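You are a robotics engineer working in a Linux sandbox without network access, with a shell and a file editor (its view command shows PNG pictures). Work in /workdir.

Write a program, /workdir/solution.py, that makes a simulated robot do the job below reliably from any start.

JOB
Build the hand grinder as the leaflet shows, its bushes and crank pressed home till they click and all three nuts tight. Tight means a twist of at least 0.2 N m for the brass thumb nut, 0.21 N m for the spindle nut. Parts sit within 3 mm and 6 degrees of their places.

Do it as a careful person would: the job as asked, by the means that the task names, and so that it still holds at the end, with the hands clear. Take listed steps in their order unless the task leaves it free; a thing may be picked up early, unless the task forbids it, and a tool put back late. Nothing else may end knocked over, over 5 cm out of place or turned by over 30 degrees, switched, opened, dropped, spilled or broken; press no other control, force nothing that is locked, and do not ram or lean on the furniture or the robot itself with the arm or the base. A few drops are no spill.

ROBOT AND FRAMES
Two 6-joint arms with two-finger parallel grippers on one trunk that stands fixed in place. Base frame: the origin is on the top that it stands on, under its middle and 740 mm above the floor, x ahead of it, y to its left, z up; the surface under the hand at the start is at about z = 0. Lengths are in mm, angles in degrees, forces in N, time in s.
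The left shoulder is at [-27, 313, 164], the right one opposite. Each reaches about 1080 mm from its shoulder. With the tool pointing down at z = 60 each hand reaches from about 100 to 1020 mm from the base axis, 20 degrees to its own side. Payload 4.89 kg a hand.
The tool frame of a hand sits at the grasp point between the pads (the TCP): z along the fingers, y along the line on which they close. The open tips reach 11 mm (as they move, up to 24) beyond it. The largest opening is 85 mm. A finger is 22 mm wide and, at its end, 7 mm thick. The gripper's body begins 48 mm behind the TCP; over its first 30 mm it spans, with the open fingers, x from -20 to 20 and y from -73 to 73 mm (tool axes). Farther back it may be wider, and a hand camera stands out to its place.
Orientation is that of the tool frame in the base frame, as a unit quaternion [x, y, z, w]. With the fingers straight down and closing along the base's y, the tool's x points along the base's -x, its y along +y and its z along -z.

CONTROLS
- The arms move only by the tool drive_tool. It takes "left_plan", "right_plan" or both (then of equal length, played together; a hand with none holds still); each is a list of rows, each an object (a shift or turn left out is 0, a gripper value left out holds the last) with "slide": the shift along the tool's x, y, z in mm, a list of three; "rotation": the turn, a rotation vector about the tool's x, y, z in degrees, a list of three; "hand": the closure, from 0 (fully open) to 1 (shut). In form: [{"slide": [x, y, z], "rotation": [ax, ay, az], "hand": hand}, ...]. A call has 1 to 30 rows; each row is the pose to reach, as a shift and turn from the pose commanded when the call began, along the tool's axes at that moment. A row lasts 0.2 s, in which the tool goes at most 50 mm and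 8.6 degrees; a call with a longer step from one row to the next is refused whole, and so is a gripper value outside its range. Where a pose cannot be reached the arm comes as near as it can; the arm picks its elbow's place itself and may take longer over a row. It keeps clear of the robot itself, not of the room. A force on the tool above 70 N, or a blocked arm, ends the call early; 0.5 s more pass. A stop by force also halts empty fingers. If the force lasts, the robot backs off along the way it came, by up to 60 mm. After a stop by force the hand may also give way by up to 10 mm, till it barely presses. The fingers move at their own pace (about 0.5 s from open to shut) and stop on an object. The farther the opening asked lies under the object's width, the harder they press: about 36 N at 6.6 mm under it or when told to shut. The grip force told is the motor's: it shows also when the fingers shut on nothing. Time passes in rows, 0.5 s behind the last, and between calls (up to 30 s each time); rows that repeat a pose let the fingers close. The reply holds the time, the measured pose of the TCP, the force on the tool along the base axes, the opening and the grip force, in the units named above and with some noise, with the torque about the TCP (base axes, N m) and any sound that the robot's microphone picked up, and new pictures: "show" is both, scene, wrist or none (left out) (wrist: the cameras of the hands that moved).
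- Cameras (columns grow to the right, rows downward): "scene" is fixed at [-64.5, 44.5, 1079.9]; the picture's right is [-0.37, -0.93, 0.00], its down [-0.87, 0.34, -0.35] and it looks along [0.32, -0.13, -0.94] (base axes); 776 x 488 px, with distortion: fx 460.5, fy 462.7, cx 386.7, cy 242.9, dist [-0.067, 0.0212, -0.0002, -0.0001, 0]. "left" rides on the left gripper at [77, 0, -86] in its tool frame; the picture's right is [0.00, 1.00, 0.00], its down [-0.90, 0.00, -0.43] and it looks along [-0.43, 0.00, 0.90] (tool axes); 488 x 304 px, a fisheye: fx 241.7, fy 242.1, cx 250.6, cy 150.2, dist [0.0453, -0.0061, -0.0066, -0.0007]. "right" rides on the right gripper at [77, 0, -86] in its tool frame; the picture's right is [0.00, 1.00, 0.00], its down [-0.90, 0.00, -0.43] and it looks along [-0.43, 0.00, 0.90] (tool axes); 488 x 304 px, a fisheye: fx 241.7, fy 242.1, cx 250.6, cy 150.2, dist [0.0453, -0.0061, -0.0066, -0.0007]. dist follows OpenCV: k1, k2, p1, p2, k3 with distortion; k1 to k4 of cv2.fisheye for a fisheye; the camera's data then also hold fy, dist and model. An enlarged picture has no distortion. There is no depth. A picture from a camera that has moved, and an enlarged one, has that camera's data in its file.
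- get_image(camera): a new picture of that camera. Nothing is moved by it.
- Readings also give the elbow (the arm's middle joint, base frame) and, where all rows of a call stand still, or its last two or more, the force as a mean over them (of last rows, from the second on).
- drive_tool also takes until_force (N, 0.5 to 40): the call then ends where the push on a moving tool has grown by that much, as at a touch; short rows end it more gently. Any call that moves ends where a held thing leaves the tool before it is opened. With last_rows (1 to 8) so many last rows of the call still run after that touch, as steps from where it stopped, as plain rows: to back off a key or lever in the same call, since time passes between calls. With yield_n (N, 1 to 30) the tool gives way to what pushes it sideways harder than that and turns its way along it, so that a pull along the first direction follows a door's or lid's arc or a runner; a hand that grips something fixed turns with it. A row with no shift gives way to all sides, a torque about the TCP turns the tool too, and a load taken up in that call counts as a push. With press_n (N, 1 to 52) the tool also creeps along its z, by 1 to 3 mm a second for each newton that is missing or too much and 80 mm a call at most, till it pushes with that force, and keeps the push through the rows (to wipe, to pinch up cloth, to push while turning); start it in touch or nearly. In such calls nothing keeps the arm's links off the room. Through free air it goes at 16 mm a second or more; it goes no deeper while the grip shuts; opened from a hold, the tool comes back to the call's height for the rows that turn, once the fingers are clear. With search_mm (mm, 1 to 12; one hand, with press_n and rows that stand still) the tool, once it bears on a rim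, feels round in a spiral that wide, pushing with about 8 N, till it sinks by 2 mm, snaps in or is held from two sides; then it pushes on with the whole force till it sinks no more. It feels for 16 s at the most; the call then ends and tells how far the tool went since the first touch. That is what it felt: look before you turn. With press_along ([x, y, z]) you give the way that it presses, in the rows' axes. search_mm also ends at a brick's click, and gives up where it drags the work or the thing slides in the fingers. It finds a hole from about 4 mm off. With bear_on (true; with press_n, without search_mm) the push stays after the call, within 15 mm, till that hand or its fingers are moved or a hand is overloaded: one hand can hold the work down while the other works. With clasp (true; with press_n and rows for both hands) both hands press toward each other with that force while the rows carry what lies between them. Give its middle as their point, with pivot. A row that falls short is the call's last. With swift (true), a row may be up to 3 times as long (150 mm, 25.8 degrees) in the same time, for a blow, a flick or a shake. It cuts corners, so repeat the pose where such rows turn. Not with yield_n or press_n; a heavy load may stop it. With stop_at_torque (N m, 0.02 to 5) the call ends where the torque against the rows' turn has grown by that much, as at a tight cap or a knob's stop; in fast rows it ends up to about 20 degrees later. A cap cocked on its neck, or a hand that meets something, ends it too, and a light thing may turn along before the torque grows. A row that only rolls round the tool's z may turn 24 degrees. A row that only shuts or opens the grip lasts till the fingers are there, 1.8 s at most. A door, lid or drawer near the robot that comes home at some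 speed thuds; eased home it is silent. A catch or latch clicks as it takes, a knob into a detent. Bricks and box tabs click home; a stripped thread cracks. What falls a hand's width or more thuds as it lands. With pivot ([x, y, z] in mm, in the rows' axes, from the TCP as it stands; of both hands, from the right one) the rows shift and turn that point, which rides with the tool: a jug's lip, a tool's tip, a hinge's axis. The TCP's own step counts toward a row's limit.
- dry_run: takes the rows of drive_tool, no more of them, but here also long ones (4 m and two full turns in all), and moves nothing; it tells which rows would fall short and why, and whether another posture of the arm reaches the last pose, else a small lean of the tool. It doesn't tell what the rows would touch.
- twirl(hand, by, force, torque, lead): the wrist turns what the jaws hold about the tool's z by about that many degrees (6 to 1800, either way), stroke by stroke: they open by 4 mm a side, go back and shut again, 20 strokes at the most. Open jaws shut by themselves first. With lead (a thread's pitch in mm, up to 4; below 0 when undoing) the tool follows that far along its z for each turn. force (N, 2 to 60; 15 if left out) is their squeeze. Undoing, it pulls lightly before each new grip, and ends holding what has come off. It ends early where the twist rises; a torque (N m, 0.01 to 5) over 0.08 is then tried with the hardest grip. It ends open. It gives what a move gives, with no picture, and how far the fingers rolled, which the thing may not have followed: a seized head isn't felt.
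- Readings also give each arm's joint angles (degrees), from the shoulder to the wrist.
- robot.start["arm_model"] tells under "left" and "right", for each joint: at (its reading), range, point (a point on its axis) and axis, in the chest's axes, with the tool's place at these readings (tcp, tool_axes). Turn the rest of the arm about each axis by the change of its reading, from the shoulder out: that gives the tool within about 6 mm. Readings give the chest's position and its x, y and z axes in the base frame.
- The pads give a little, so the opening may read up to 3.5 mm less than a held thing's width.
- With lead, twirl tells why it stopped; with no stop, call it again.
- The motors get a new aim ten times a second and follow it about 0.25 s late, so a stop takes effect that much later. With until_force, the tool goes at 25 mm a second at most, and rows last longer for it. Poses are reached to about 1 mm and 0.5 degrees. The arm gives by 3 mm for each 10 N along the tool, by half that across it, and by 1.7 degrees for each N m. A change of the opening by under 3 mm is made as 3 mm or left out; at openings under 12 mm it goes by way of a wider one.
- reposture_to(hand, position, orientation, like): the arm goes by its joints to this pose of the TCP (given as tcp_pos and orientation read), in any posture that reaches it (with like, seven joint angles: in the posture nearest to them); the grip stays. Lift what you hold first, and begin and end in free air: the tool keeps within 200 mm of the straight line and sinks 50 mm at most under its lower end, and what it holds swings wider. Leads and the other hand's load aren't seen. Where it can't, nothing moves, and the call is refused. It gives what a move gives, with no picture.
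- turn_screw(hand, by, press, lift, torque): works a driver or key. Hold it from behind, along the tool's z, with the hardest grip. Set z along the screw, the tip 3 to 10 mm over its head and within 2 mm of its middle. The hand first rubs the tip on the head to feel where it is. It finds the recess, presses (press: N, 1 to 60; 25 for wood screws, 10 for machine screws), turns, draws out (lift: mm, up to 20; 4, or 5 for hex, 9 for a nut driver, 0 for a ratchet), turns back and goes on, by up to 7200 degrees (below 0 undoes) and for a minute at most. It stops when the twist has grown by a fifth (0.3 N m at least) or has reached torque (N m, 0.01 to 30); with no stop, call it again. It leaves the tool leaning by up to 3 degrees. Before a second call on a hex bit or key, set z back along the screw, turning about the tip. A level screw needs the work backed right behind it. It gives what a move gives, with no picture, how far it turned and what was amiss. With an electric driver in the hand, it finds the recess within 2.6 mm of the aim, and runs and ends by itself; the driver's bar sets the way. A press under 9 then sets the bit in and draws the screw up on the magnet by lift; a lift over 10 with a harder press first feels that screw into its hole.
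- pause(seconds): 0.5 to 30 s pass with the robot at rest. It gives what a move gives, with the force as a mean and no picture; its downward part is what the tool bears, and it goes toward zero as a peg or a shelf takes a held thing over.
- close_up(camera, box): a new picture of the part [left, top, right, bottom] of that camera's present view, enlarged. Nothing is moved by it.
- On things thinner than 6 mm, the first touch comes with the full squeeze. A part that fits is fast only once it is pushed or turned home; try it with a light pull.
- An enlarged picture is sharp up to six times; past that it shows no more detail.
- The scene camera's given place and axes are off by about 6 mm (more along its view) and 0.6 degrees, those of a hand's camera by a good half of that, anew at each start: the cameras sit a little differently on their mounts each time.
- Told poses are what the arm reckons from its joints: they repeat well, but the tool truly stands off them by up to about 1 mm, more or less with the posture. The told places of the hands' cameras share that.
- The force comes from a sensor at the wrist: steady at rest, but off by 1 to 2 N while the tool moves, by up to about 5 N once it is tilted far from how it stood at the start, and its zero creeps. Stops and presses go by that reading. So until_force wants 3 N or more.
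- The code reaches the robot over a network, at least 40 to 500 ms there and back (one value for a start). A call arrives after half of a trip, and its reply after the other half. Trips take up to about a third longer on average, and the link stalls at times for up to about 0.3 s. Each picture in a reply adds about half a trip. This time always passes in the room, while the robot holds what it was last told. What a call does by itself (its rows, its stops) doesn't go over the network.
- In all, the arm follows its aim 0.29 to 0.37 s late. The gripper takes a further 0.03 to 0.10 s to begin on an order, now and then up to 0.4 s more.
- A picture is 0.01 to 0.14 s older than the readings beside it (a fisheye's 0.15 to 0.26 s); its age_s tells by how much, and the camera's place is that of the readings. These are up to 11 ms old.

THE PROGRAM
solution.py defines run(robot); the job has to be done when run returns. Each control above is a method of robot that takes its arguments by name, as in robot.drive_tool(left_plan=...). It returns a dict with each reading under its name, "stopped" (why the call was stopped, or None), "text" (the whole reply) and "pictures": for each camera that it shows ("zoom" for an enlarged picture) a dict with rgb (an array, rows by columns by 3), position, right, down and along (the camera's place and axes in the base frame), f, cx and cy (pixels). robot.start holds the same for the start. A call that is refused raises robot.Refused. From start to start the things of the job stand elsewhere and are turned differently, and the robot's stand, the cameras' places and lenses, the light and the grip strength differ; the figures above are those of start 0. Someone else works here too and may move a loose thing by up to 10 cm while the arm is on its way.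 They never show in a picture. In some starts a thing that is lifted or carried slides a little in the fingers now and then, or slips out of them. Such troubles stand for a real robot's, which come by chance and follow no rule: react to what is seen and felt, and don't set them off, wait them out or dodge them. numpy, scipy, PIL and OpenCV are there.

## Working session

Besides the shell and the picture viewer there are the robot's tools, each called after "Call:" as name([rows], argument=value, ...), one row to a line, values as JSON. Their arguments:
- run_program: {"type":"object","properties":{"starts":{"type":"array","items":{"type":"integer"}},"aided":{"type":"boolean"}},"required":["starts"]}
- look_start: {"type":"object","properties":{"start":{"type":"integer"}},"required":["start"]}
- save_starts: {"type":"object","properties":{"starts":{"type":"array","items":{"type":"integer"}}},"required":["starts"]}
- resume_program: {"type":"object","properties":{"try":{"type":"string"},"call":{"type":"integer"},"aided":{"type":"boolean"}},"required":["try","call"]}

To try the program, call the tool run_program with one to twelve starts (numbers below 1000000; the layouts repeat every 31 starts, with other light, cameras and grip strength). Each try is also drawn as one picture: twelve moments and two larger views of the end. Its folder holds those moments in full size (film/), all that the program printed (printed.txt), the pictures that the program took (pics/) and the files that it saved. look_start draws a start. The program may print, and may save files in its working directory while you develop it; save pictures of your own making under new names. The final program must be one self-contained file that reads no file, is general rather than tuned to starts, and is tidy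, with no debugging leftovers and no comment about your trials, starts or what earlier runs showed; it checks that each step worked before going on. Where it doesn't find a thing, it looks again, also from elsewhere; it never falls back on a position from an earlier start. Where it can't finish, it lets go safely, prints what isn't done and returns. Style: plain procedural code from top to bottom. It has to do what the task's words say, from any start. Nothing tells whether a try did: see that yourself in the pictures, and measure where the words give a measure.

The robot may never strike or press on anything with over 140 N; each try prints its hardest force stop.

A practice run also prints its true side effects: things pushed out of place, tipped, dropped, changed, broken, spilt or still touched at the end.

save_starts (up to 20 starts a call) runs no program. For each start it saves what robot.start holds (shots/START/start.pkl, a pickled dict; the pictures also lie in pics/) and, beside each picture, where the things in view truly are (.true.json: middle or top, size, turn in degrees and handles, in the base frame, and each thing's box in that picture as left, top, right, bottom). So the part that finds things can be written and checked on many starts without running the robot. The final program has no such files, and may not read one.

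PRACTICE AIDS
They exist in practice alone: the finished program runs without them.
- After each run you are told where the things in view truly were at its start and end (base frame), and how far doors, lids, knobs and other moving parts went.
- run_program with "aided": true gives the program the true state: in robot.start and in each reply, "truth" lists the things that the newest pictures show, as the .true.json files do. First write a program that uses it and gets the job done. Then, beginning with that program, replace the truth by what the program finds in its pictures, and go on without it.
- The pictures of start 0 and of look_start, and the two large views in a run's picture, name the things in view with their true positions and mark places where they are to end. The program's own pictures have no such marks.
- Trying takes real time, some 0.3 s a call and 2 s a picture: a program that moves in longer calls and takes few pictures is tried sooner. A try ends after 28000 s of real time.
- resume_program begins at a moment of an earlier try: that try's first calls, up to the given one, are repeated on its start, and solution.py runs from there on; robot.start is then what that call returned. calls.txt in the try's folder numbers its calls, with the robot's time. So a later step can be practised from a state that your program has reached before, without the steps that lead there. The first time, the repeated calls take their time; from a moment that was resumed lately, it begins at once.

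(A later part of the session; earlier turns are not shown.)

Call:
run_program(starts=[20,21,22,23,24,25,26,27,28,29,30,143])

```text
start 20: the program ran to its end; ended at 2112 s after 783 calls; force stops 0; side effects: none; picture: runs/051_start20/film.png
truly, at the start (base frame, mm): grinder bed middle [246.0, -22.0, 49.0], turned 80.0 degrees; drive gear middle [69.0, 113.0, 46.0], turned -87.0 degrees; double gear middle [509.0, 233.0, 34.0], turned -13.0 degrees; pinion spindle middle [216.0, 189.0, 56.0], turned 34.0 degrees; spacer pillar middle [374.0, -211.0, 50.0], turned -87.0 degrees; spacer pillar middle [377.0, -266.0, 50.0], turned -87.0 degrees; bridge bar middle [390.0, -56.0, 5.0], turned -94.0 degrees; steel flange middle [459.0, -11.0, 4.0], turned 19.0 degrees; small grindstone middle [495.0, -418.0, 8.0], turned 66.0 degrees; steel flange middle [289.0, -274.0, 4.0], turned 107.0 degrees; tool rest middle [287.0, -558.0, 42.0], turned 14.0 degrees; bronze bush middle [302.0, 217.0, 11.0], turned -41.0 degrees; bronze bush middle [171.0, 124.0, 11.0], turned 175.0 degrees; bronze bush middle [127.0, 227.0, 11.0], turned 7.0 degrees; brass thumb nut middle [450.0, -264.0, 7.0], turned -10.0 degrees; brass thumb nut middle [123.0, -279.0, 7.0], turned -4.0 degrees
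truly, at the end (base frame, mm): grinder bed middle [244.0, -22.0, 49.0], turned 80.0 degrees; drive gear middle [228.0, -66.0, 66.0], turned 157.0 degrees; double gear middle [235.0, -20.0, 54.0], turned 89.0 degrees; pinion spindle middle [244.0, 25.0, 76.0], turned -99.0 degrees; spacer pillar middle [252.0, 70.0, 43.0], turned -112.0 degrees; spacer pillar middle [220.0, -111.0, 43.0], turned -52.0 degrees; bridge bar middle [236.0, -20.0, 76.0], turned -100.0 degrees; steel flange middle [244.0, 25.0, 87.0], turned -15.0 degrees; small grindstone middle [244.0, 25.0, 99.0], turned 62.0 degrees; steel flange middle [244.0, 25.0, 111.0], turned -2.0 degrees; tool rest middle [287.0, 18.0, 57.0], turned 80.0 degrees; bronze bush middle [235.0, -20.0, 27.0], turned -65.0 degrees; bronze bush middle [244.0, 25.0, 27.0], turned 164.0 degrees; bronze bush middle [227.0, -66.0, 27.0], turned -19.0 degrees; brass thumb nut middle [219.0, -111.0, 88.0], turned 1.0 degrees; brass thumb nut middle [252.0, 70.0, 88.0], turned -12.0 degrees
The spindle nut isn't in its place yet.
The grinder is built.

start 21: the program ran to its end; ended at 2342 s after 868 calls; force stops 0; side effects: none; picture: runs/051_start21/film.png
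truly, at the start (base frame, mm): grinder bed middle [225.0, 108.0, 49.0], turned -96.0 degrees; drive gear middle [271.0, 412.0, 46.0], turned 98.0 degrees; double gear middle [99.0, 187.0, 34.0], turned 17.0 degrees; pinion spindle middle [423.0, 298.0, 56.0], turned -132.0 degrees; spacer pillar middle [364.0, -171.0, 50.0], turned -88.0 degrees; spacer pillar middle [366.0, -226.0, 50.0], turned -88.0 degrees; bridge bar middle [382.0, -17.0, 5.0], turned -72.0 degrees; steel flange middle [41.0, -91.0, 4.0], turned 118.0 degrees; small grindstone middle [238.0, -299.0, 8.0], turned -154.0 degrees; steel flange middle [154.0, -181.0, 4.0], turned -91.0 degrees; tool rest middle [289.0, -220.0, 42.0], turned 37.0 degrees; bronze bush middle [110.0, 296.0, 11.0], turned -90.0 degrees; bronze bush middle [161.0, 310.0, 11.0], turned 141.0 degrees; bronze bush middle [327.0, 139.0, 11.0], turned -35.0 degrees; brass thumb nut middle [99.0, 2.0, 7.0], turned 179.0 degrees; brass thumb nut middle [104.0, -276.0, 7.0], turned -130.0 degrees
truly, at the end (base frame, mm): grinder bed middle [224.0, 108.0, 49.0], turned -96.0 degrees; drive gear middle [238.0, 153.0, 66.0], turned -52.0 degrees; double gear middle [234.0, 107.0, 54.0], turned 38.0 degrees; pinion spindle middle [228.0, 61.0, 76.0], turned 5.0 degrees; spacer pillar middle [243.0, 198.0, 43.0], turned -35.0 degrees; spacer pillar middle [223.0, 16.0, 43.0], turned -50.0 degrees; bridge bar middle [233.0, 108.0, 76.0], turned -96.0 degrees; small grindstone middle [228.0, 61.0, 99.0], turned 55.0 degrees; steel flange middle [228.0, 61.0, 111.0], turned 120.0 degrees; tool rest middle [184.0, 66.0, 57.0], turned 84.0 degrees; bronze bush middle [238.0, 153.0, 27.0], turned 105.0 degrees; bronze bush middle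 [228.0, 62.0, 27.0], turned -57.0 degrees; brass thumb nut middle [223.0, 16.0, 88.0], turned 173.0 degrees; brass thumb nut middle [243.0, 199.0, 88.0], turned -108.0 degrees; spindle nut middle [228.0, 61.0, 122.0], turned -108.0 degrees; hand crank middle [240.0, 172.0, 126.0], turned -97.0 degrees
The bush isn't in its place yet.
The bush isn't in its place yet.
The double gear isn't in its place yet.
The flange has slipped out of the fingers.
The flange isn't in its place yet.
The grinder is built.

start 22: the program ran to its end; ended at 2515 s after 976 calls; force stops 0; side effects: none; picture: runs/051_start22/film.png
truly, at the start (base frame, mm): grinder bed middle [311.0, -48.0, 49.0], turned -94.0 degrees; drive gear middle [355.0, 377.0, 46.0], turned 26.0 degrees; double gear middle [490.0, 256.0, 34.0], turned -150.0 degrees; pinion spindle middle [109.0, 118.0, 56.0], turned 67.0 degrees; spacer pillar middle [450.0, -260.0, 50.0], turned -87.0 degrees; spacer pillar middle [453.0, -315.0, 50.0], turned -87.0 degrees; bridge bar middle [420.0, -92.0, 5.0], turned -91.0 degrees; steel flange middle [52.0, -196.0, 4.0], turned -80.0 degrees; small grindstone middle [156.0, -101.0, 8.0], turned 101.0 degrees; steel flange middle [181.0, -231.0, 4.0], turned -103.0 degrees; tool rest middle [292.0, -217.0, 42.0], turned 27.0 degrees; bronze bush middle [479.0, -109.0, 11.0], turned -40.0 degrees; bronze bush middle [190.0, 245.0, 11.0], turned 125.0 degrees; bronze bush middle [230.0, 166.0, 11.0], turned 164.0 degrees; brass thumb nut middle [257.0, -463.0, 7.0], turned -36.0 degrees; brass thumb nut middle [361.0, -248.0, 7.0], turned -177.0 degrees
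truly, at the end (base frame, mm): grinder bed middle [310.0, -48.0, 49.0], turned -95.0 degrees; drive gear middle [323.0, -3.0, 66.0], turned 81.0 degrees; double gear middle [319.0, -49.0, 54.0], turned -159.0 degrees; pinion spindle middle [315.0, -95.0, 76.0], turned 99.0 degrees; spacer pillar middle [311.0, -141.0, 43.0], turned -46.0 degrees; spacer pillar middle [327.0, 43.0, 43.0], turned -63.0 degrees; bridge bar middle [319.0, -49.0, 76.0], turned -95.0 degrees; steel flange middle [315.0, -95.0, 111.0], turned 0.0 degrees; small grindstone middle [315.0, -95.0, 99.0], turned 166.0 degrees; steel flange middle [315.0, -95.0, 87.0], turned -73.0 degrees; tool rest middle [271.0, -91.0, 57.0], turned -95.0 degrees; bronze bush middle [315.0, -95.0, 27.0], turned -14.0 degrees; bronze bush middle [323.0, -3.0, 27.0], turned 89.0 degrees; bronze bush middle [319.0, -49.0, 27.0], turned 170.0 degrees; brass thumb nut middle [327.0, 43.0, 88.0], turned 1.0 degrees; brass thumb nut middle [311.0, -141.0, 88.0], turned 174.0 degrees
The bush isn't in its place yet.
The pillar has slipped out of the fingers.
The pillar isn't in its place yet.
The pillar isn't in its place yet.
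The tool rest isn't in its place yet.
The grinder is built.

start 23: the program ran to its end; ended at 2216 s after 845 calls; force stops 0; side effects: none; picture: runs/051_start23/film.png
truly, at the start (base frame, mm): grinder bed middle [153.0, 99.0, 49.0], turned -113.0 degrees; drive gear middle [419.0, 399.0, 46.0], turned 71.0 degrees; double gear middle [323.0, 89.0, 34.0], turned 100.0 degrees; pinion spindle middle [286.0, 286.0, 56.0], turned -77.0 degrees; spacer pillar middle [390.0, -200.0, 50.0], turned -90.0 degrees; spacer pillar middle [390.0, -255.0, 50.0], turned -90.0 degrees; bridge bar middle [298.0, -100.0, 5.0], turned -80.0 degrees; steel flange middle [564.0, -291.0, 4.0], turned -16.0 degrees; small grindstone middle [512.0, -410.0, 8.0], turned 150.0 degrees; steel flange middle [220.0, -259.0, 4.0], turned -4.0 degrees; tool rest middle [316.0, -502.0, 42.0], turned -70.0 degrees; bronze bush middle [278.0, 162.0, 11.0], turned -143.0 degrees; bronze bush middle [501.0, 311.0, 11.0], turned -153.0 degrees; brass thumb nut middle [156.0, -225.0, 7.0], turned -15.0 degrees; spindle nut middle [81.0, -232.0, 8.0], turned 129.0 degrees; hand crank middle [390.0, -389.0, 50.0], turned 90.0 degrees
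truly, at the end (base frame, mm): grinder bed middle [152.0, 99.0, 49.0], turned -112.0 degrees; drive gear middle [178.0, 138.0, 66.0], turned -4.0 degrees; double gear middle [160.0, 95.0, 54.0], turned 5.0 degrees; pinion spindle middle [143.0, 53.0, 76.0], turned 4.0 degrees; spacer pillar middle [125.0, 11.0, 43.0], turned -127.0 degrees; spacer pillar middle [195.0, 180.0, 43.0], turned -40.0 degrees; bridge bar middle [161.0, 95.0, 76.0], turned -112.0 degrees; steel flange middle [143.0, 52.0, 111.0], turned -146.0 degrees; small grindstone middle [143.0, 53.0, 99.0], turned 36.0 degrees; steel flange middle [142.0, 53.0, 87.0], turned 138.0 degrees; tool rest middle [102.0, 70.0, 57.0], turned -112.0 degrees; bronze bush middle [143.0, 53.0, 27.0], turned -180.0 degrees; bronze bush middle [178.0, 138.0, 27.0], turned -41.0 degrees; brass thumb nut middle [125.0, 10.0, 88.0], turned -30.0 degrees; brass thumb nut middle [195.0, 181.0, 88.0], turned -3.0 degrees; spindle nut middle [143.0, 53.0, 122.0], turned -123.0 degrees
The grinder is built.

start 24: the program ran to its end; ended at 2776 s after 1191 calls; force stops 0; side effects: none; picture: runs/051_start24/film.png
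truly, at the start (base frame, mm): grinder bed middle [282.0, 293.0, 49.0], turned -89.0 degrees; drive gear middle [555.0, 456.0, 46.0], turned 75.0 degrees; double gear middle [298.0, 571.0, 34.0], turned -175.0 degrees; pinion spindle middle [189.0, 495.0, 56.0], turned -38.0 degrees; spacer pillar middle [457.0, -45.0, 50.0], turned -96.0 degrees; spacer pillar middle [451.0, -100.0, 50.0], turned -96.0 degrees; bridge bar middle [414.0, 117.0, 5.0], turned 118.0 degrees; steel flange middle [337.0, -229.0, 4.0], turned -105.0 degrees; small grindstone middle [250.0, -76.0, 8.0], turned 67.0 degrees; steel flange middle [613.0, -142.0, 4.0], turned 37.0 degrees; tool rest middle [124.0, -3.0, 42.0], turned -98.0 degrees; bronze bush middle [160.0, 175.0, 11.0], turned -64.0 degrees; bronze bush middle [98.0, 136.0, 11.0], turned 84.0 degrees; bronze bush middle [446.0, 263.0, 11.0], turned -66.0 degrees; brass thumb nut middle [368.0, -161.0, 7.0], turned -99.0 degrees; brass thumb nut middle [270.0, -169.0, 7.0], turned -34.0 degrees
truly, at the end (base frame, mm): grinder bed middle [264.0, 290.0, 49.0], turned -101.0 degrees; drive gear middle [282.0, 334.0, 66.0], turned 5.0 degrees; double gear middle [273.0, 289.0, 54.0], turned 149.0 degrees; pinion spindle middle [264.0, 244.0, 76.0], turned 95.0 degrees; spacer pillar middle [255.0, 198.0, 43.0], turned -63.0 degrees; spacer pillar middle [291.0, 379.0, 43.0], turned 57.0 degrees; bridge bar middle [273.0, 289.0, 76.0], turned -101.0 degrees; steel flange middle [264.0, 244.0, 87.0], turned -25.0 degrees; small grindstone middle [264.0, 244.0, 99.0], turned 101.0 degrees; steel flange middle [264.0, 244.0, 111.0], turned -76.0 degrees; tool rest middle [221.0, 252.0, 57.0], turned -101.0 degrees; bronze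 bush middle [282.0, 334.0, 27.0], turned -106.0 degrees; bronze bush middle [273.0, 289.0, 27.0], turned 73.0 degrees; bronze bush middle [264.0, 244.0, 27.0], turned -46.0 degrees; brass thumb nut middle [291.0, 379.0, 88.0], turned -51.0 degrees; brass thumb nut middle [255.0, 198.0, 88.0], turned -31.0 degrees
The bush has slipped out of the fingers.
The bush isn't in its place yet.
The bush has slipped out of the fingers.
The bush isn't in its place yet.
The bush has slipped out of the fingers.
The bush isn't in its place yet.
The bush isn't in its place yet.
The flange isn't in its place yet.
The flange isn't in its place yet.
The flange isn't in its place yet.
The flange isn't in its place yet.
The flange isn't in its place yet.
The flange isn't in its place yet.
The flange isn't in its place yet.
The flange isn't in its place yet.
The flange isn't in its place yet.
The flange has slipped out of the fingers.
The flange isn't in its place yet.
The grinder is built.

start 25: the program ran to its end; ended at 2016 s after 818 calls; force stops 0; side effects: none; picture: runs/051_start25/film.png
truly, at the start (base frame, mm): grinder bed middle [186.0, 0.0, 49.0], turned -90.0 degrees; drive gear middle [282.0, 290.0, 46.0], turned 16.0 degrees; double gear middle [-16.0, 203.0, 34.0], turned -132.0 degrees; pinion spindle middle [332.0, 120.0, 56.0], turned 170.0 degrees; spacer pillar middle [302.0, -216.0, 50.0], turned -119.0 degrees; spacer pillar middle [276.0, -265.0, 50.0], turned -119.0 degrees; bridge bar middle [355.0, -33.0, 5.0], turned -89.0 degrees; steel flange middle [397.0, -288.0, 4.0], turned -175.0 degrees; small grindstone middle [410.0, -417.0, 8.0], turned 135.0 degrees; steel flange middle [77.0, -84.0, 4.0], turned -82.0 degrees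; tool rest middle [299.0, -41.0, 42.0], turned 147.0 degrees; bronze bush middle [173.0, 322.0, 11.0], turned 173.0 degrees; brass thumb nut middle [-3.0, -104.0, 7.0], turned -78.0 degrees; brass thumb nut middle [66.0, -208.0, 7.0], turned 30.0 degrees; spindle nut middle [298.0, -125.0, 8.0], turned 75.0 degrees; hand crank middle [212.0, -383.0, 50.0], turned 61.0 degrees
truly, at the end (base frame, mm): grinder bed middle [186.0, 0.0, 49.0], turned -90.0 degrees; drive gear middle [194.0, 46.0, 66.0], turned -92.0 degrees; double gear middle [195.0, 0.0, 54.0], turned -79.0 degrees; pinion spindle middle [195.0, -46.0, 76.0], turned -15.0 degrees; spacer pillar middle [195.0, -92.0, 43.0], turned -106.0 degrees; spacer pillar middle [194.0, 92.0, 43.0], turned -75.0 degrees; bridge bar middle [195.0, 0.0, 76.0], turned -90.0 degrees; steel flange middle [195.0, -46.0, 111.0], turned 92.0 degrees; small grindstone middle [195.0, -46.0, 99.0], turned 87.0 degrees; tool rest middle [150.0, -46.0, 57.0], turned 90.0 degrees; bronze bush middle [195.0, -46.0, 27.0], turned -115.0 degrees; bronze bush middle [194.0, 46.0, 27.0], turned 159.0 degrees; brass thumb nut middle [194.0, 92.0, 88.0], turned -106.0 degrees; brass thumb nut middle [195.0, -92.0, 88.0], turned 15.0 degrees; spindle nut middle [195.0, -46.0, 122.0], turned -175.0 degrees; hand crank middle [194.0, 66.0, 126.0], turned -90.0 degrees
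The grinder is built.

start 26: the program ran to its end; ended at 2570 s after 886 calls; force stops 0; side effects: none; picture: runs/051_start26/film.png
truly, at the start (base frame, mm): grinder bed middle [238.0, -28.0, 49.0], turned -85.0 degrees; drive gear middle [320.0, 413.0, 46.0], turned -96.0 degrees; double gear middle [269.0, 177.0, 31.0], turned -69.0 degrees; pinion spindle middle [165.0, 335.0, 56.0], turned -9.0 degrees; spacer pillar middle [376.0, -161.0, 50.0], turned -86.0 degrees; spacer pillar middle [379.0, -216.0, 50.0], turned -86.0 degrees; bridge bar middle [348.0, 2.0, 5.0], turned -87.0 degrees; steel flange middle [124.0, -30.0, 4.0], turned -165.0 degrees; small grindstone middle [85.0, -120.0, 8.0], turned -39.0 degrees; steel flange middle [588.0, -250.0, 4.0], turned 37.0 degrees; tool rest middle [409.0, -436.0, 42.0], turned -65.0 degrees; bronze bush middle [401.0, -43.0, 11.0], turned 65.0 degrees; bronze bush middle [542.0, 298.0, 11.0], turned -1.0 degrees; bronze bush middle [213.0, 179.0, 11.0], turned -100.0 degrees; brass thumb nut middle [216.0, -225.0, 7.0], turned -124.0 degrees; spindle nut middle [281.0, -267.0, 8.0], turned -34.0 degrees
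truly, at the end (base frame, mm): grinder bed middle [237.0, -28.0, 49.0], turned -85.0 degrees; drive gear middle [242.0, 19.0, 66.0], turned 152.0 degrees; double gear middle [246.0, -27.0, 54.0], turned 98.0 degrees; pinion spindle middle [250.0, -73.0, 76.0], turned -146.0 degrees; spacer pillar middle [254.0, -119.0, 43.0], turned -91.0 degrees; spacer pillar middle [238.0, 65.0, 43.0], turned -50.0 degrees; bridge bar middle [246.0, -27.0, 76.0], turned -85.0 degrees; small grindstone middle [250.0, -72.0, 99.0], turned -145.0 degrees; steel flange middle [250.0, -72.0, 111.0], turned -84.0 degrees; tool rest middle [206.0, -76.0, 57.0], turned -85.0 degrees; bronze bush middle [250.0, -73.0, 27.0], turned 116.0 degrees; bronze bush middle [242.0, 19.0, 27.0], turned 4.0 degrees; bronze bush middle [246.0, -27.0, 27.0], turned -141.0 degrees; brass thumb nut middle [254.0, -118.0, 88.0], turned -149.0 degrees; brass thumb nut middle [238.0, 65.0, 88.0], turned 154.0 degrees; spindle nut middle [250.0, -73.0, 122.0], turned 144.0 degrees
The tool rest isn't in its place yet.
The tool rest isn't in its place yet.
The grinder is built.

start 27: the program ran to its end; ended at 3411 s after 1546 calls; force stops 0; side effects: none; picture: runs/051_start27/film.png
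truly, at the start (base frame, mm): grinder bed middle [89.0, -138.0, 49.0], turned 177.0 degrees; drive gear middle [282.0, 78.0, 46.0], turned 142.0 degrees; double gear middle [167.0, 134.0, 34.0], turned 92.0 degrees; pinion spindle middle [232.0, -246.0, 56.0], turned 47.0 degrees; spacer pillar middle [390.0, -300.0, 50.0], turned -90.0 degrees; spacer pillar middle [390.0, -355.0, 50.0], turned -90.0 degrees; bridge bar middle [384.0, -74.0, 5.0], turned -93.0 degrees; steel flange middle [302.0, -183.0, 4.0], turned -98.0 degrees; small grindstone middle [231.0, -388.0, 8.0], turned 60.0 degrees; steel flange middle [207.0, -535.0, 4.0], turned -15.0 degrees; tool rest middle [471.0, -485.0, 42.0], turned 26.0 degrees; bronze bush middle [168.0, 322.0, 11.0], turned 133.0 degrees; bronze bush middle [262.0, 240.0, 11.0], turned -151.0 degrees; bronze bush middle [206.0, -50.0, 11.0], turned 66.0 degrees; brass thumb nut middle [325.0, -127.0, 7.0], turned -113.0 degrees; brass thumb nut middle [367.0, -573.0, 7.0], turned 39.0 degrees
truly, at the end (base frame, mm): grinder bed middle [103.0, -154.0, 49.0], turned -173.0 degrees; drive gear middle [150.0, -158.0, 66.0], turned 87.0 degrees; double gear middle [104.0, -163.0, 54.0], turned 131.0 degrees; pinion spindle middle [58.0, -169.0, 76.0], turned 84.0 degrees; spacer pillar middle [13.0, -174.0, 43.0], turned -38.0 degrees; spacer pillar middle [196.0, -153.0, 43.0], turned -23.0 degrees; bridge bar middle [104.0, -163.0, 76.0], turned -173.0 degrees; steel flange middle [284.0, -175.0, 4.0], turned -61.0 degrees; small grindstone middle [231.0, -388.0, 8.0], turned 60.0 degrees; steel flange middle [207.0, -535.0, 4.0], turned -15.0 degrees; tool rest middle [471.0, -485.0, 42.0], turned 26.0 degrees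; bronze bush middle [150.0, -158.0, 27.0], turned 5.0 degrees; bronze bush middle [104.0, -163.0, 27.0], turned 156.0 degrees; bronze bush middle [59.0, -169.0, 27.0], turned 73.0 degrees; brass thumb nut middle [13.0, -174.0, 88.0], turned -137.0 degrees; brass thumb nut middle [254.0, -44.0, 7.0], turned 159.0 degrees
The pinion isn't in its place yet.
The drive gear isn't in its place yet.
The thumb nut isn't in its place yet.
The thumb nut isn't in its place yet.
The thumb nut isn't in its place yet.
The thumb nut isn't in its place yet.
The thumb nut isn't in its place yet.
The thumb nut isn't in its place yet.
The thumb nut isn't in its place yet.
The thumb nut isn't in its place yet.
The thumb nut isn't in its place yet.
The thumb nut isn't in its place yet.
The thumb nut isn't in its place yet.
The thumb nut isn't in its place yet.
Stopped: the thumb nut doesn't go into its place. Not done: thumb nut, thumb nut, flange, stone, flange, spindle nut, tool rest, crank.

start 28: the program ran to its end; ended at 2146 s after 814 calls; force stops 0; side effects: none; picture: runs/051_start28/film.png
truly, at the start (base frame, mm): grinder bed middle [276.0, -48.0, 49.0], turned -84.0 degrees; drive gear middle [540.0, 319.0, 46.0], turned -162.0 degrees; double gear middle [160.0, 283.0, 34.0], turned -130.0 degrees; pinion spindle middle [116.0, 77.0, 56.0], turned 111.0 degrees; spacer pillar middle [413.0, -221.0, 50.0], turned -87.0 degrees; spacer pillar middle [416.0, -276.0, 50.0], turned -87.0 degrees; bridge bar middle [432.0, 13.0, 5.0], turned -95.0 degrees; steel flange middle [385.0, -140.0, 4.0], turned -103.0 degrees; small grindstone middle [588.0, -337.0, 8.0], turned 102.0 degrees; steel flange middle [267.0, -214.0, 4.0], turned 13.0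 degrees; tool rest middle [478.0, -152.0, 42.0], turned 11.0 degrees; bronze bush middle [476.0, 241.0, 11.0], turned 94.0 degrees; bronze bush middle [221.0, 109.0, 11.0], turned -32.0 degrees; bronze bush middle [265.0, 164.0, 11.0], turned -118.0 degrees; brass thumb nut middle [153.0, -81.0, 7.0], turned -19.0 degrees; brass thumb nut middle [191.0, -418.0, 7.0], turned 142.0 degrees
truly, at the end (base frame, mm): grinder bed middle [275.0, -48.0, 49.0], turned -83.0 degrees; drive gear middle [278.0, -1.0, 66.0], turned 53.0 degrees; double gear middle [284.0, -47.0, 54.0], turned 20.0 degrees; pinion spindle middle [289.0, -93.0, 76.0], turned 116.0 degrees; spacer pillar middle [294.0, -139.0, 43.0], turned -36.0 degrees; spacer pillar middle [273.0, 44.0, 43.0], turned -51.0 degrees; bridge bar middle [284.0, -47.0, 76.0], turned -83.0 degrees; steel flange middle [289.0, -92.0, 87.0], turned -8.0 degrees; small grindstone middle [289.0, -93.0, 99.0], turned -149.0 degrees; steel flange middle [289.0, -93.0, 111.0], turned 47.0 degrees; tool rest middle [245.0, -98.0, 57.0], turned -83.0 degrees; bronze bush middle [278.0, -1.0, 27.0], turned 57.0 degrees; bronze bush middle [289.0, -93.0, 27.0], turned -40.0 degrees; bronze bush middle [284.0, -47.0, 27.0], turned -141.0 degrees; brass thumb nut middle [295.0, -138.0, 88.0], turned -40.0 degrees; brass thumb nut middle [273.0, 44.0, 88.0], turned 156.0 degrees
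The grinder is built.

start 29: the program ran to its end; ended at 2076 s after 774 calls; force stops 0; side effects: none; picture: runs/051_start29/film.png
truly, at the start (base frame, mm): grinder bed middle [286.0, 0.0, 49.0], turned -90.0 degrees; drive gear middle [124.0, 160.0, 46.0], turned 14.0 degrees; double gear middle [470.0, 248.0, 31.0], turned -174.0 degrees; pinion spindle middle [288.0, 191.0, 56.0], turned 157.0 degrees; spacer pillar middle [446.0, -157.0, 50.0], turned -95.0 degrees; spacer pillar middle [441.0, -212.0, 50.0], turned -95.0 degrees; bridge bar middle [429.0, -2.0, 5.0], turned -104.0 degrees; steel flange middle [332.0, -233.0, 4.0], turned 15.0 degrees; small grindstone middle [321.0, -406.0, 8.0], turned -18.0 degrees; steel flange middle [162.0, -179.0, 4.0], turned 161.0 degrees; tool rest middle [302.0, -163.0, 42.0], turned 153.0 degrees; bronze bush middle [173.0, -91.0, 11.0], turned 63.0 degrees; bronze bush middle [201.0, 63.0, 11.0], turned -116.0 degrees; bronze bush middle [528.0, 298.0, 11.0], turned -171.0 degrees; brass thumb nut middle [154.0, -363.0, 7.0], turned -103.0 degrees; brass thumb nut middle [198.0, 1.0, 7.0], turned -71.0 degrees
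truly, at the end (base frame, mm): grinder bed middle [286.0, 0.0, 49.0], turned -90.0 degrees; drive gear middle [295.0, 46.0, 66.0], turned -65.0 degrees; double gear middle [295.0, 0.0, 54.0], turned -142.0 degrees; pinion spindle middle [295.0, -45.0, 76.0], turned -127.0 degrees; spacer pillar middle [295.0, -92.0, 43.0], turned -135.0 degrees; spacer pillar middle [295.0, 92.0, 43.0], turned -49.0 degrees; bridge bar middle [295.0, 0.0, 76.0], turned -90.0 degrees; steel flange middle [295.0, -45.0, 111.0], turned -127.0 degrees; small grindstone middle [295.0, -45.0, 99.0], turned 76.0 degrees; steel flange middle [295.0, -46.0, 87.0], turned -75.0 degrees; tool rest middle [251.0, -46.0, 57.0], turned 90.0 degrees; bronze bush middle [295.0, 0.0, 27.0], turned 63.0 degrees; bronze bush middle [295.0, -46.0, 27.0], turned -160.0 degrees; bronze bush middle [295.0, 46.0, 27.0], turned 129.0 degrees; brass thumb nut middle [295.0, 92.0, 88.0], turned 125.0 degrees; brass thumb nut middle [295.0, -92.0, 88.0], turned -144.0 degrees
The thumb nut isn't in its place yet.
The thumb nut isn't in its place yet.
The thumb nut isn't in its place yet.
The grinder is built.

start 30: the program ran to its end; ended at 2085 s after 737 calls; force stops 0; side effects: none; picture: runs/051_start30/film.png
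truly, at the start (base frame, mm): grinder bed middle [314.0, -41.0, 49.0], turned -96.0 degrees; drive gear middle [330.0, 260.0, 46.0], turned 150.0 degrees; double gear middle [511.0, 222.0, 31.0], turned 7.0 degrees; pinion spindle middle [177.0, 37.0, 56.0], turned 51.0 degrees; spacer pillar middle [383.0, -222.0, 50.0], turned -84.0 degrees; spacer pillar middle [389.0, -277.0, 50.0], turned -84.0 degrees; bridge bar middle [445.0, -52.0, 5.0], turned -91.0 degrees; steel flange middle [417.0, -509.0, 4.0], turned 121.0 degrees; small grindstone middle [174.0, -244.0, 8.0], turned 75.0 degrees; steel flange middle [209.0, -45.0, 4.0], turned -83.0 degrees; tool rest middle [554.0, -437.0, 42.0], turned 159.0 degrees; bronze bush middle [211.0, 171.0, 11.0], turned 96.0 degrees; bronze bush middle [270.0, 161.0, 11.0], turned -68.0 degrees; bronze bush middle [355.0, 445.0, 11.0], turned 122.0 degrees; brass thumb nut middle [265.0, -392.0, 7.0], turned -177.0 degrees; brass thumb nut middle [208.0, -99.0, 7.0], turned -61.0 degrees
truly, at the end (base frame, mm): grinder bed middle [313.0, -41.0, 49.0], turned -96.0 degrees; drive gear middle [327.0, 4.0, 66.0], turned -138.0 degrees; double gear middle [322.0, -42.0, 54.0], turned 56.0 degrees; pinion spindle middle [316.0, -88.0, 76.0], turned 15.0 degrees; spacer pillar middle [311.0, -134.0, 43.0], turned -45.0 degrees; spacer pillar middle [332.0, 49.0, 43.0], turned -44.0 degrees; bridge bar middle [322.0, -42.0, 76.0], turned -96.0 degrees; steel flange middle [316.0, -88.0, 111.0], turned 161.0 degrees; small grindstone middle [316.0, -88.0, 99.0], turned 11.0 degrees; steel flange middle [316.0, -88.0, 87.0], turned -45.0 degrees; tool rest middle [273.0, -83.0, 57.0], turned 84.0 degrees; bronze bush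 middle [322.0, -42.0, 27.0], turned 74.0 degrees; bronze bush middle [317.0, -88.0, 27.0], turned -90.0 degrees; bronze bush middle [327.0, 3.0, 27.0], turned 40.0 degrees; brass thumb nut middle [332.0, 49.0, 88.0], turned -150.0 degrees; brass thumb nut middle [311.0, -134.0, 88.0], turned -107.0 degrees
The flange has slipped out of the fingers.
The flange isn't in its place yet.
The grinder is built.

start 143: the program ran to its end; ended at 2669 s after 991 calls; force stops 0; side effects: none; picture: runs/051_start143/film.png
truly, at the start (base frame, mm): grinder bed middle [190.0, 18.0, 49.0], turned -173.0 degrees; drive gear middle [528.0, 262.0, 46.0], turned 20.0 degrees; double gear middle [421.0, 53.0, 34.0], turned -36.0 degrees; pinion spindle middle [345.0, -68.0, 56.0], turned -52.0 degrees; spacer pillar middle [443.0, -232.0, 50.0], turned -90.0 degrees; spacer pillar middle [444.0, -287.0, 50.0], turned -90.0 degrees; bridge bar middle [197.0, -164.0, 5.0], turned 173.0 degrees; steel flange middle [282.0, -336.0, 4.0], turned -32.0 degrees; small grindstone middle [390.0, -562.0, 8.0], turned -121.0 degrees; steel flange middle [602.0, -417.0, 4.0], turned -53.0 degrees; tool rest middle [300.0, -258.0, 42.0], turned 72.0 degrees; bronze bush middle [170.0, -88.0, 11.0], turned 24.0 degrees; bronze bush middle [227.0, 187.0, 11.0], turned -41.0 degrees; bronze bush middle [280.0, 205.0, 11.0], turned 34.0 degrees; brass thumb nut middle [238.0, -467.0, 7.0], turned 79.0 degrees; brass thumb nut middle [463.0, -73.0, 7.0], turned 67.0 degrees
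truly, at the end (base frame, mm): grinder bed middle [190.0, 17.0, 49.0], turned -173.0 degrees; drive gear middle [237.0, 14.0, 66.0], turned -132.0 degrees; double gear middle [191.0, 8.0, 54.0], turned -56.0 degrees; pinion spindle middle [145.0, 3.0, 76.0], turned 171.0 degrees; spacer pillar middle [283.0, 19.0, 43.0], turned -127.0 degrees; spacer pillar middle [100.0, -3.0, 43.0], turned 82.0 degrees; bridge bar middle [191.0, 8.0, 76.0], turned -173.0 degrees; steel flange middle [145.0, 3.0, 87.0], turned -88.0 degrees; small grindstone middle [145.0, 3.0, 99.0], turned -177.0 degrees; steel flange middle [145.0, 3.0, 111.0], turned -123.0 degrees; tool rest middle [140.0, 46.0, 57.0], turned -173.0 degrees; bronze bush middle [145.0, 2.0, 27.0], turned 16.0 degrees; bronze bush middle [191.0, 8.0, 27.0], turned -101.0 degrees; bronze bush middle [237.0, 14.0, 27.0], turned 50.0 degrees; brass thumb nut middle [282.0, 19.0, 88.0], turned 115.0 degrees; brass thumb nut middle [100.0, -3.0, 88.0], turned 47.0 degrees
The bush has slipped out of the fingers.
The bush isn't in its place yet.
The bush isn't in its place yet.
The bush has slipped out of the fingers.
The bush isn't in its place yet.
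The double gear isn't in its place yet.
The bridge has slipped out of the fingers.
The bridge isn't in its place yet.
The thumb nut isn't in its place yet.
The grinder is built.
```

```bash
cd /workdir; ls runs/051_start20 runs/051_start20/film; ls runs/051_start20/pics | tail -5; python -c "
from PIL import Image; print(Image.open('runs/051_start20/film.png').size)"; cat runs/051_start20/printed.txt
```

```text
runs/051_start20:
calls.txt
film
film.png
pics
printed.txt
solution.py

runs/051_start20/film:
00_0s.png
01_54s.png
02_106s.png
03_174s.png
04_278s.png
05_433s.png
06_670s.png
07_872s.png
08_1149s.png
09_1395s.png
10_1747s.png
11_2112s.png
834_zoom.png
835_zoom.json
835_zoom.png
841_zoom.json
841_zoom.png
(1280, 1000)
The spindle nut isn't in its place yet.
The grinder is built.
```

View /workdir/runs/051_start27/film.png

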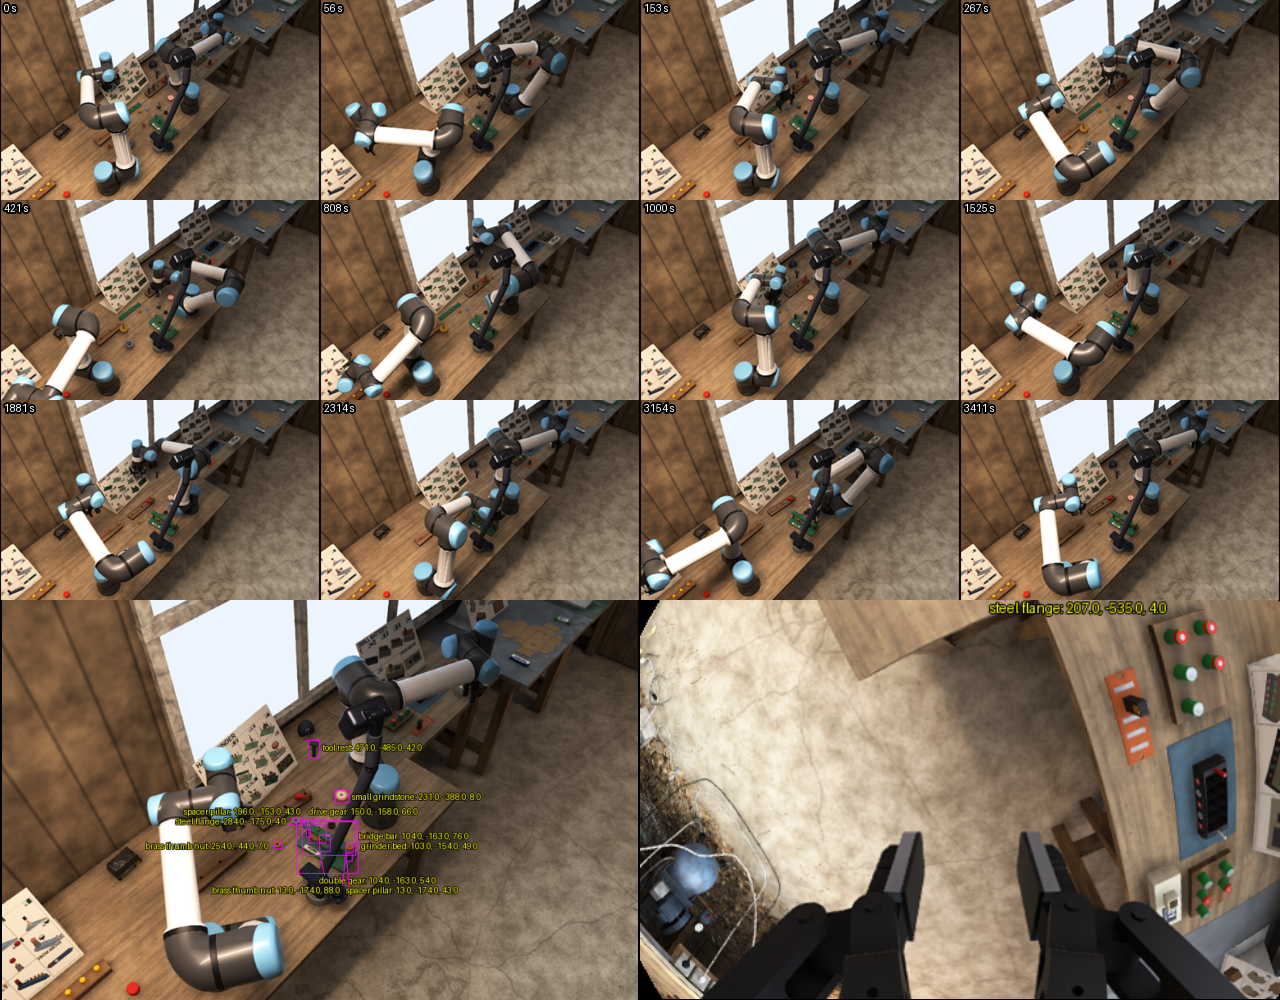

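```bash
cd /workdir; cat > dev/ends.py <<'EOF'
import sys,cv2,numpy as np,glob
ims=[]
for r in sys.argv[1:]:
    im=cv2.imread(f'/workdir/runs/{r}/film.png')[600:,:640]
    m=(im[...,0]>200)&(im[...,2]>200)&(im[...,1]<90); ys,xs=np.nonzero(m)
    cx,cy=(int(np.median(xs)),int(np.median(ys))) if len(xs) else (320,200)
    last=cv2.imread(sorted(glob.glob(f'/workdir/runs/{r}/pics/*_zoom.png'),key=lambda p:int(p.split('/')[-1].split('_')[0]))[-1])
    last=cv2.resize((255*(last/255.)**0.75).astype(np.uint8),(320,320),interpolation=cv2.INTER_AREA)
    cv2.putText(last,r[-8:],(4,18),0,0.6,(0,255,255),2); ims.append(last)
while len(ims)%4: ims.append(ims[0]*0)
cv2.imwrite('/workdir/tmp/a.png',np.vstack([np.hstack(ims[i:i+4]) for i in range(0,len(ims),4)]))
EOF
python dev/ends.py 051_start{20,21,22,23,24,25,26,28,29,30,143}
```

```text
(no output)
```

View /workdir/tmp/a.png

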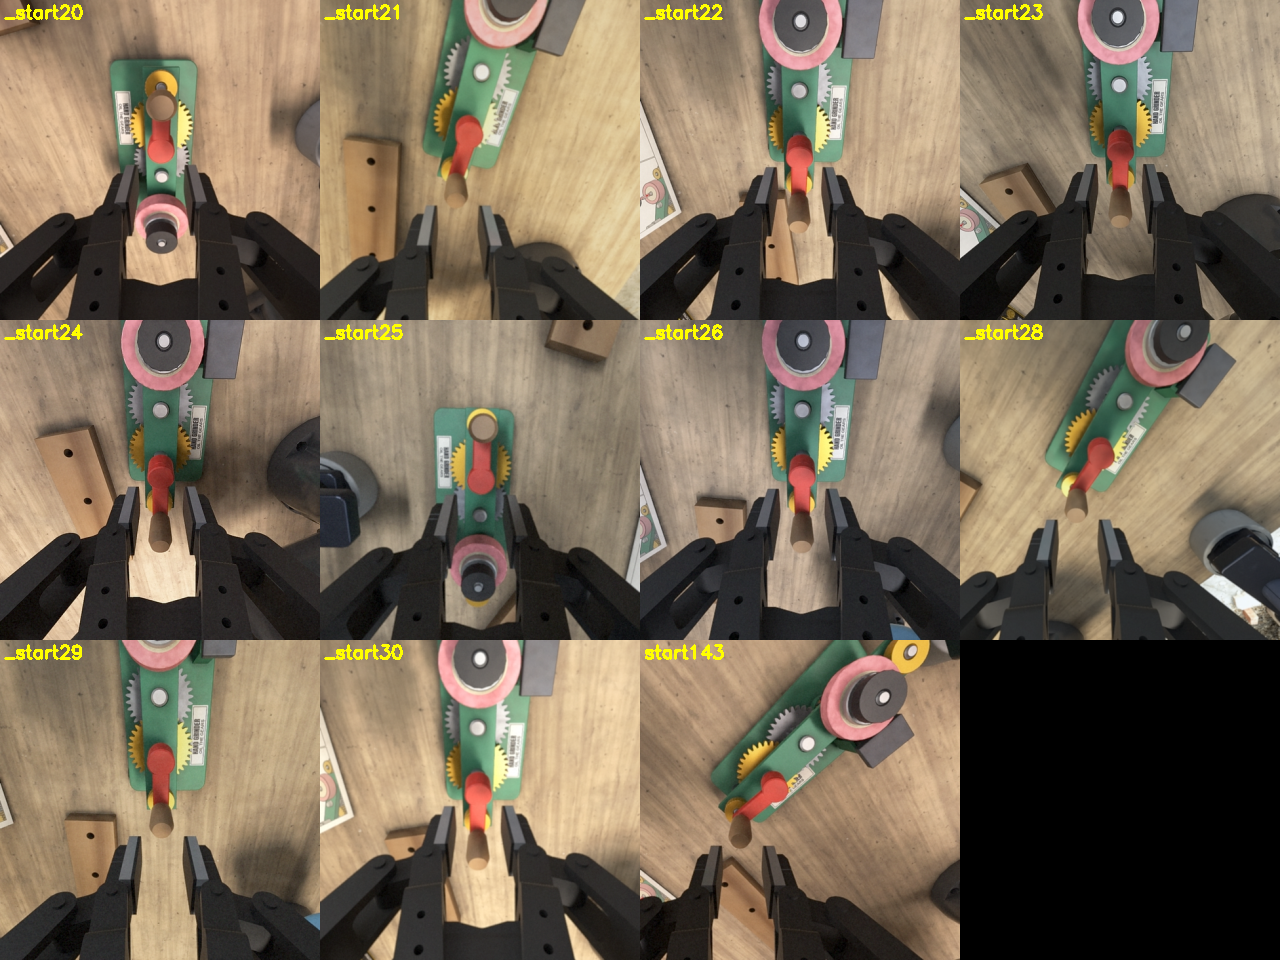

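```bash
cd /workdir; printf "import sys; sys.path.insert(0,'/workdir/dev')\nimport drv\ndef run(robot): drv.run(robot)\n" > solution.py
```

```text
(no output)
```

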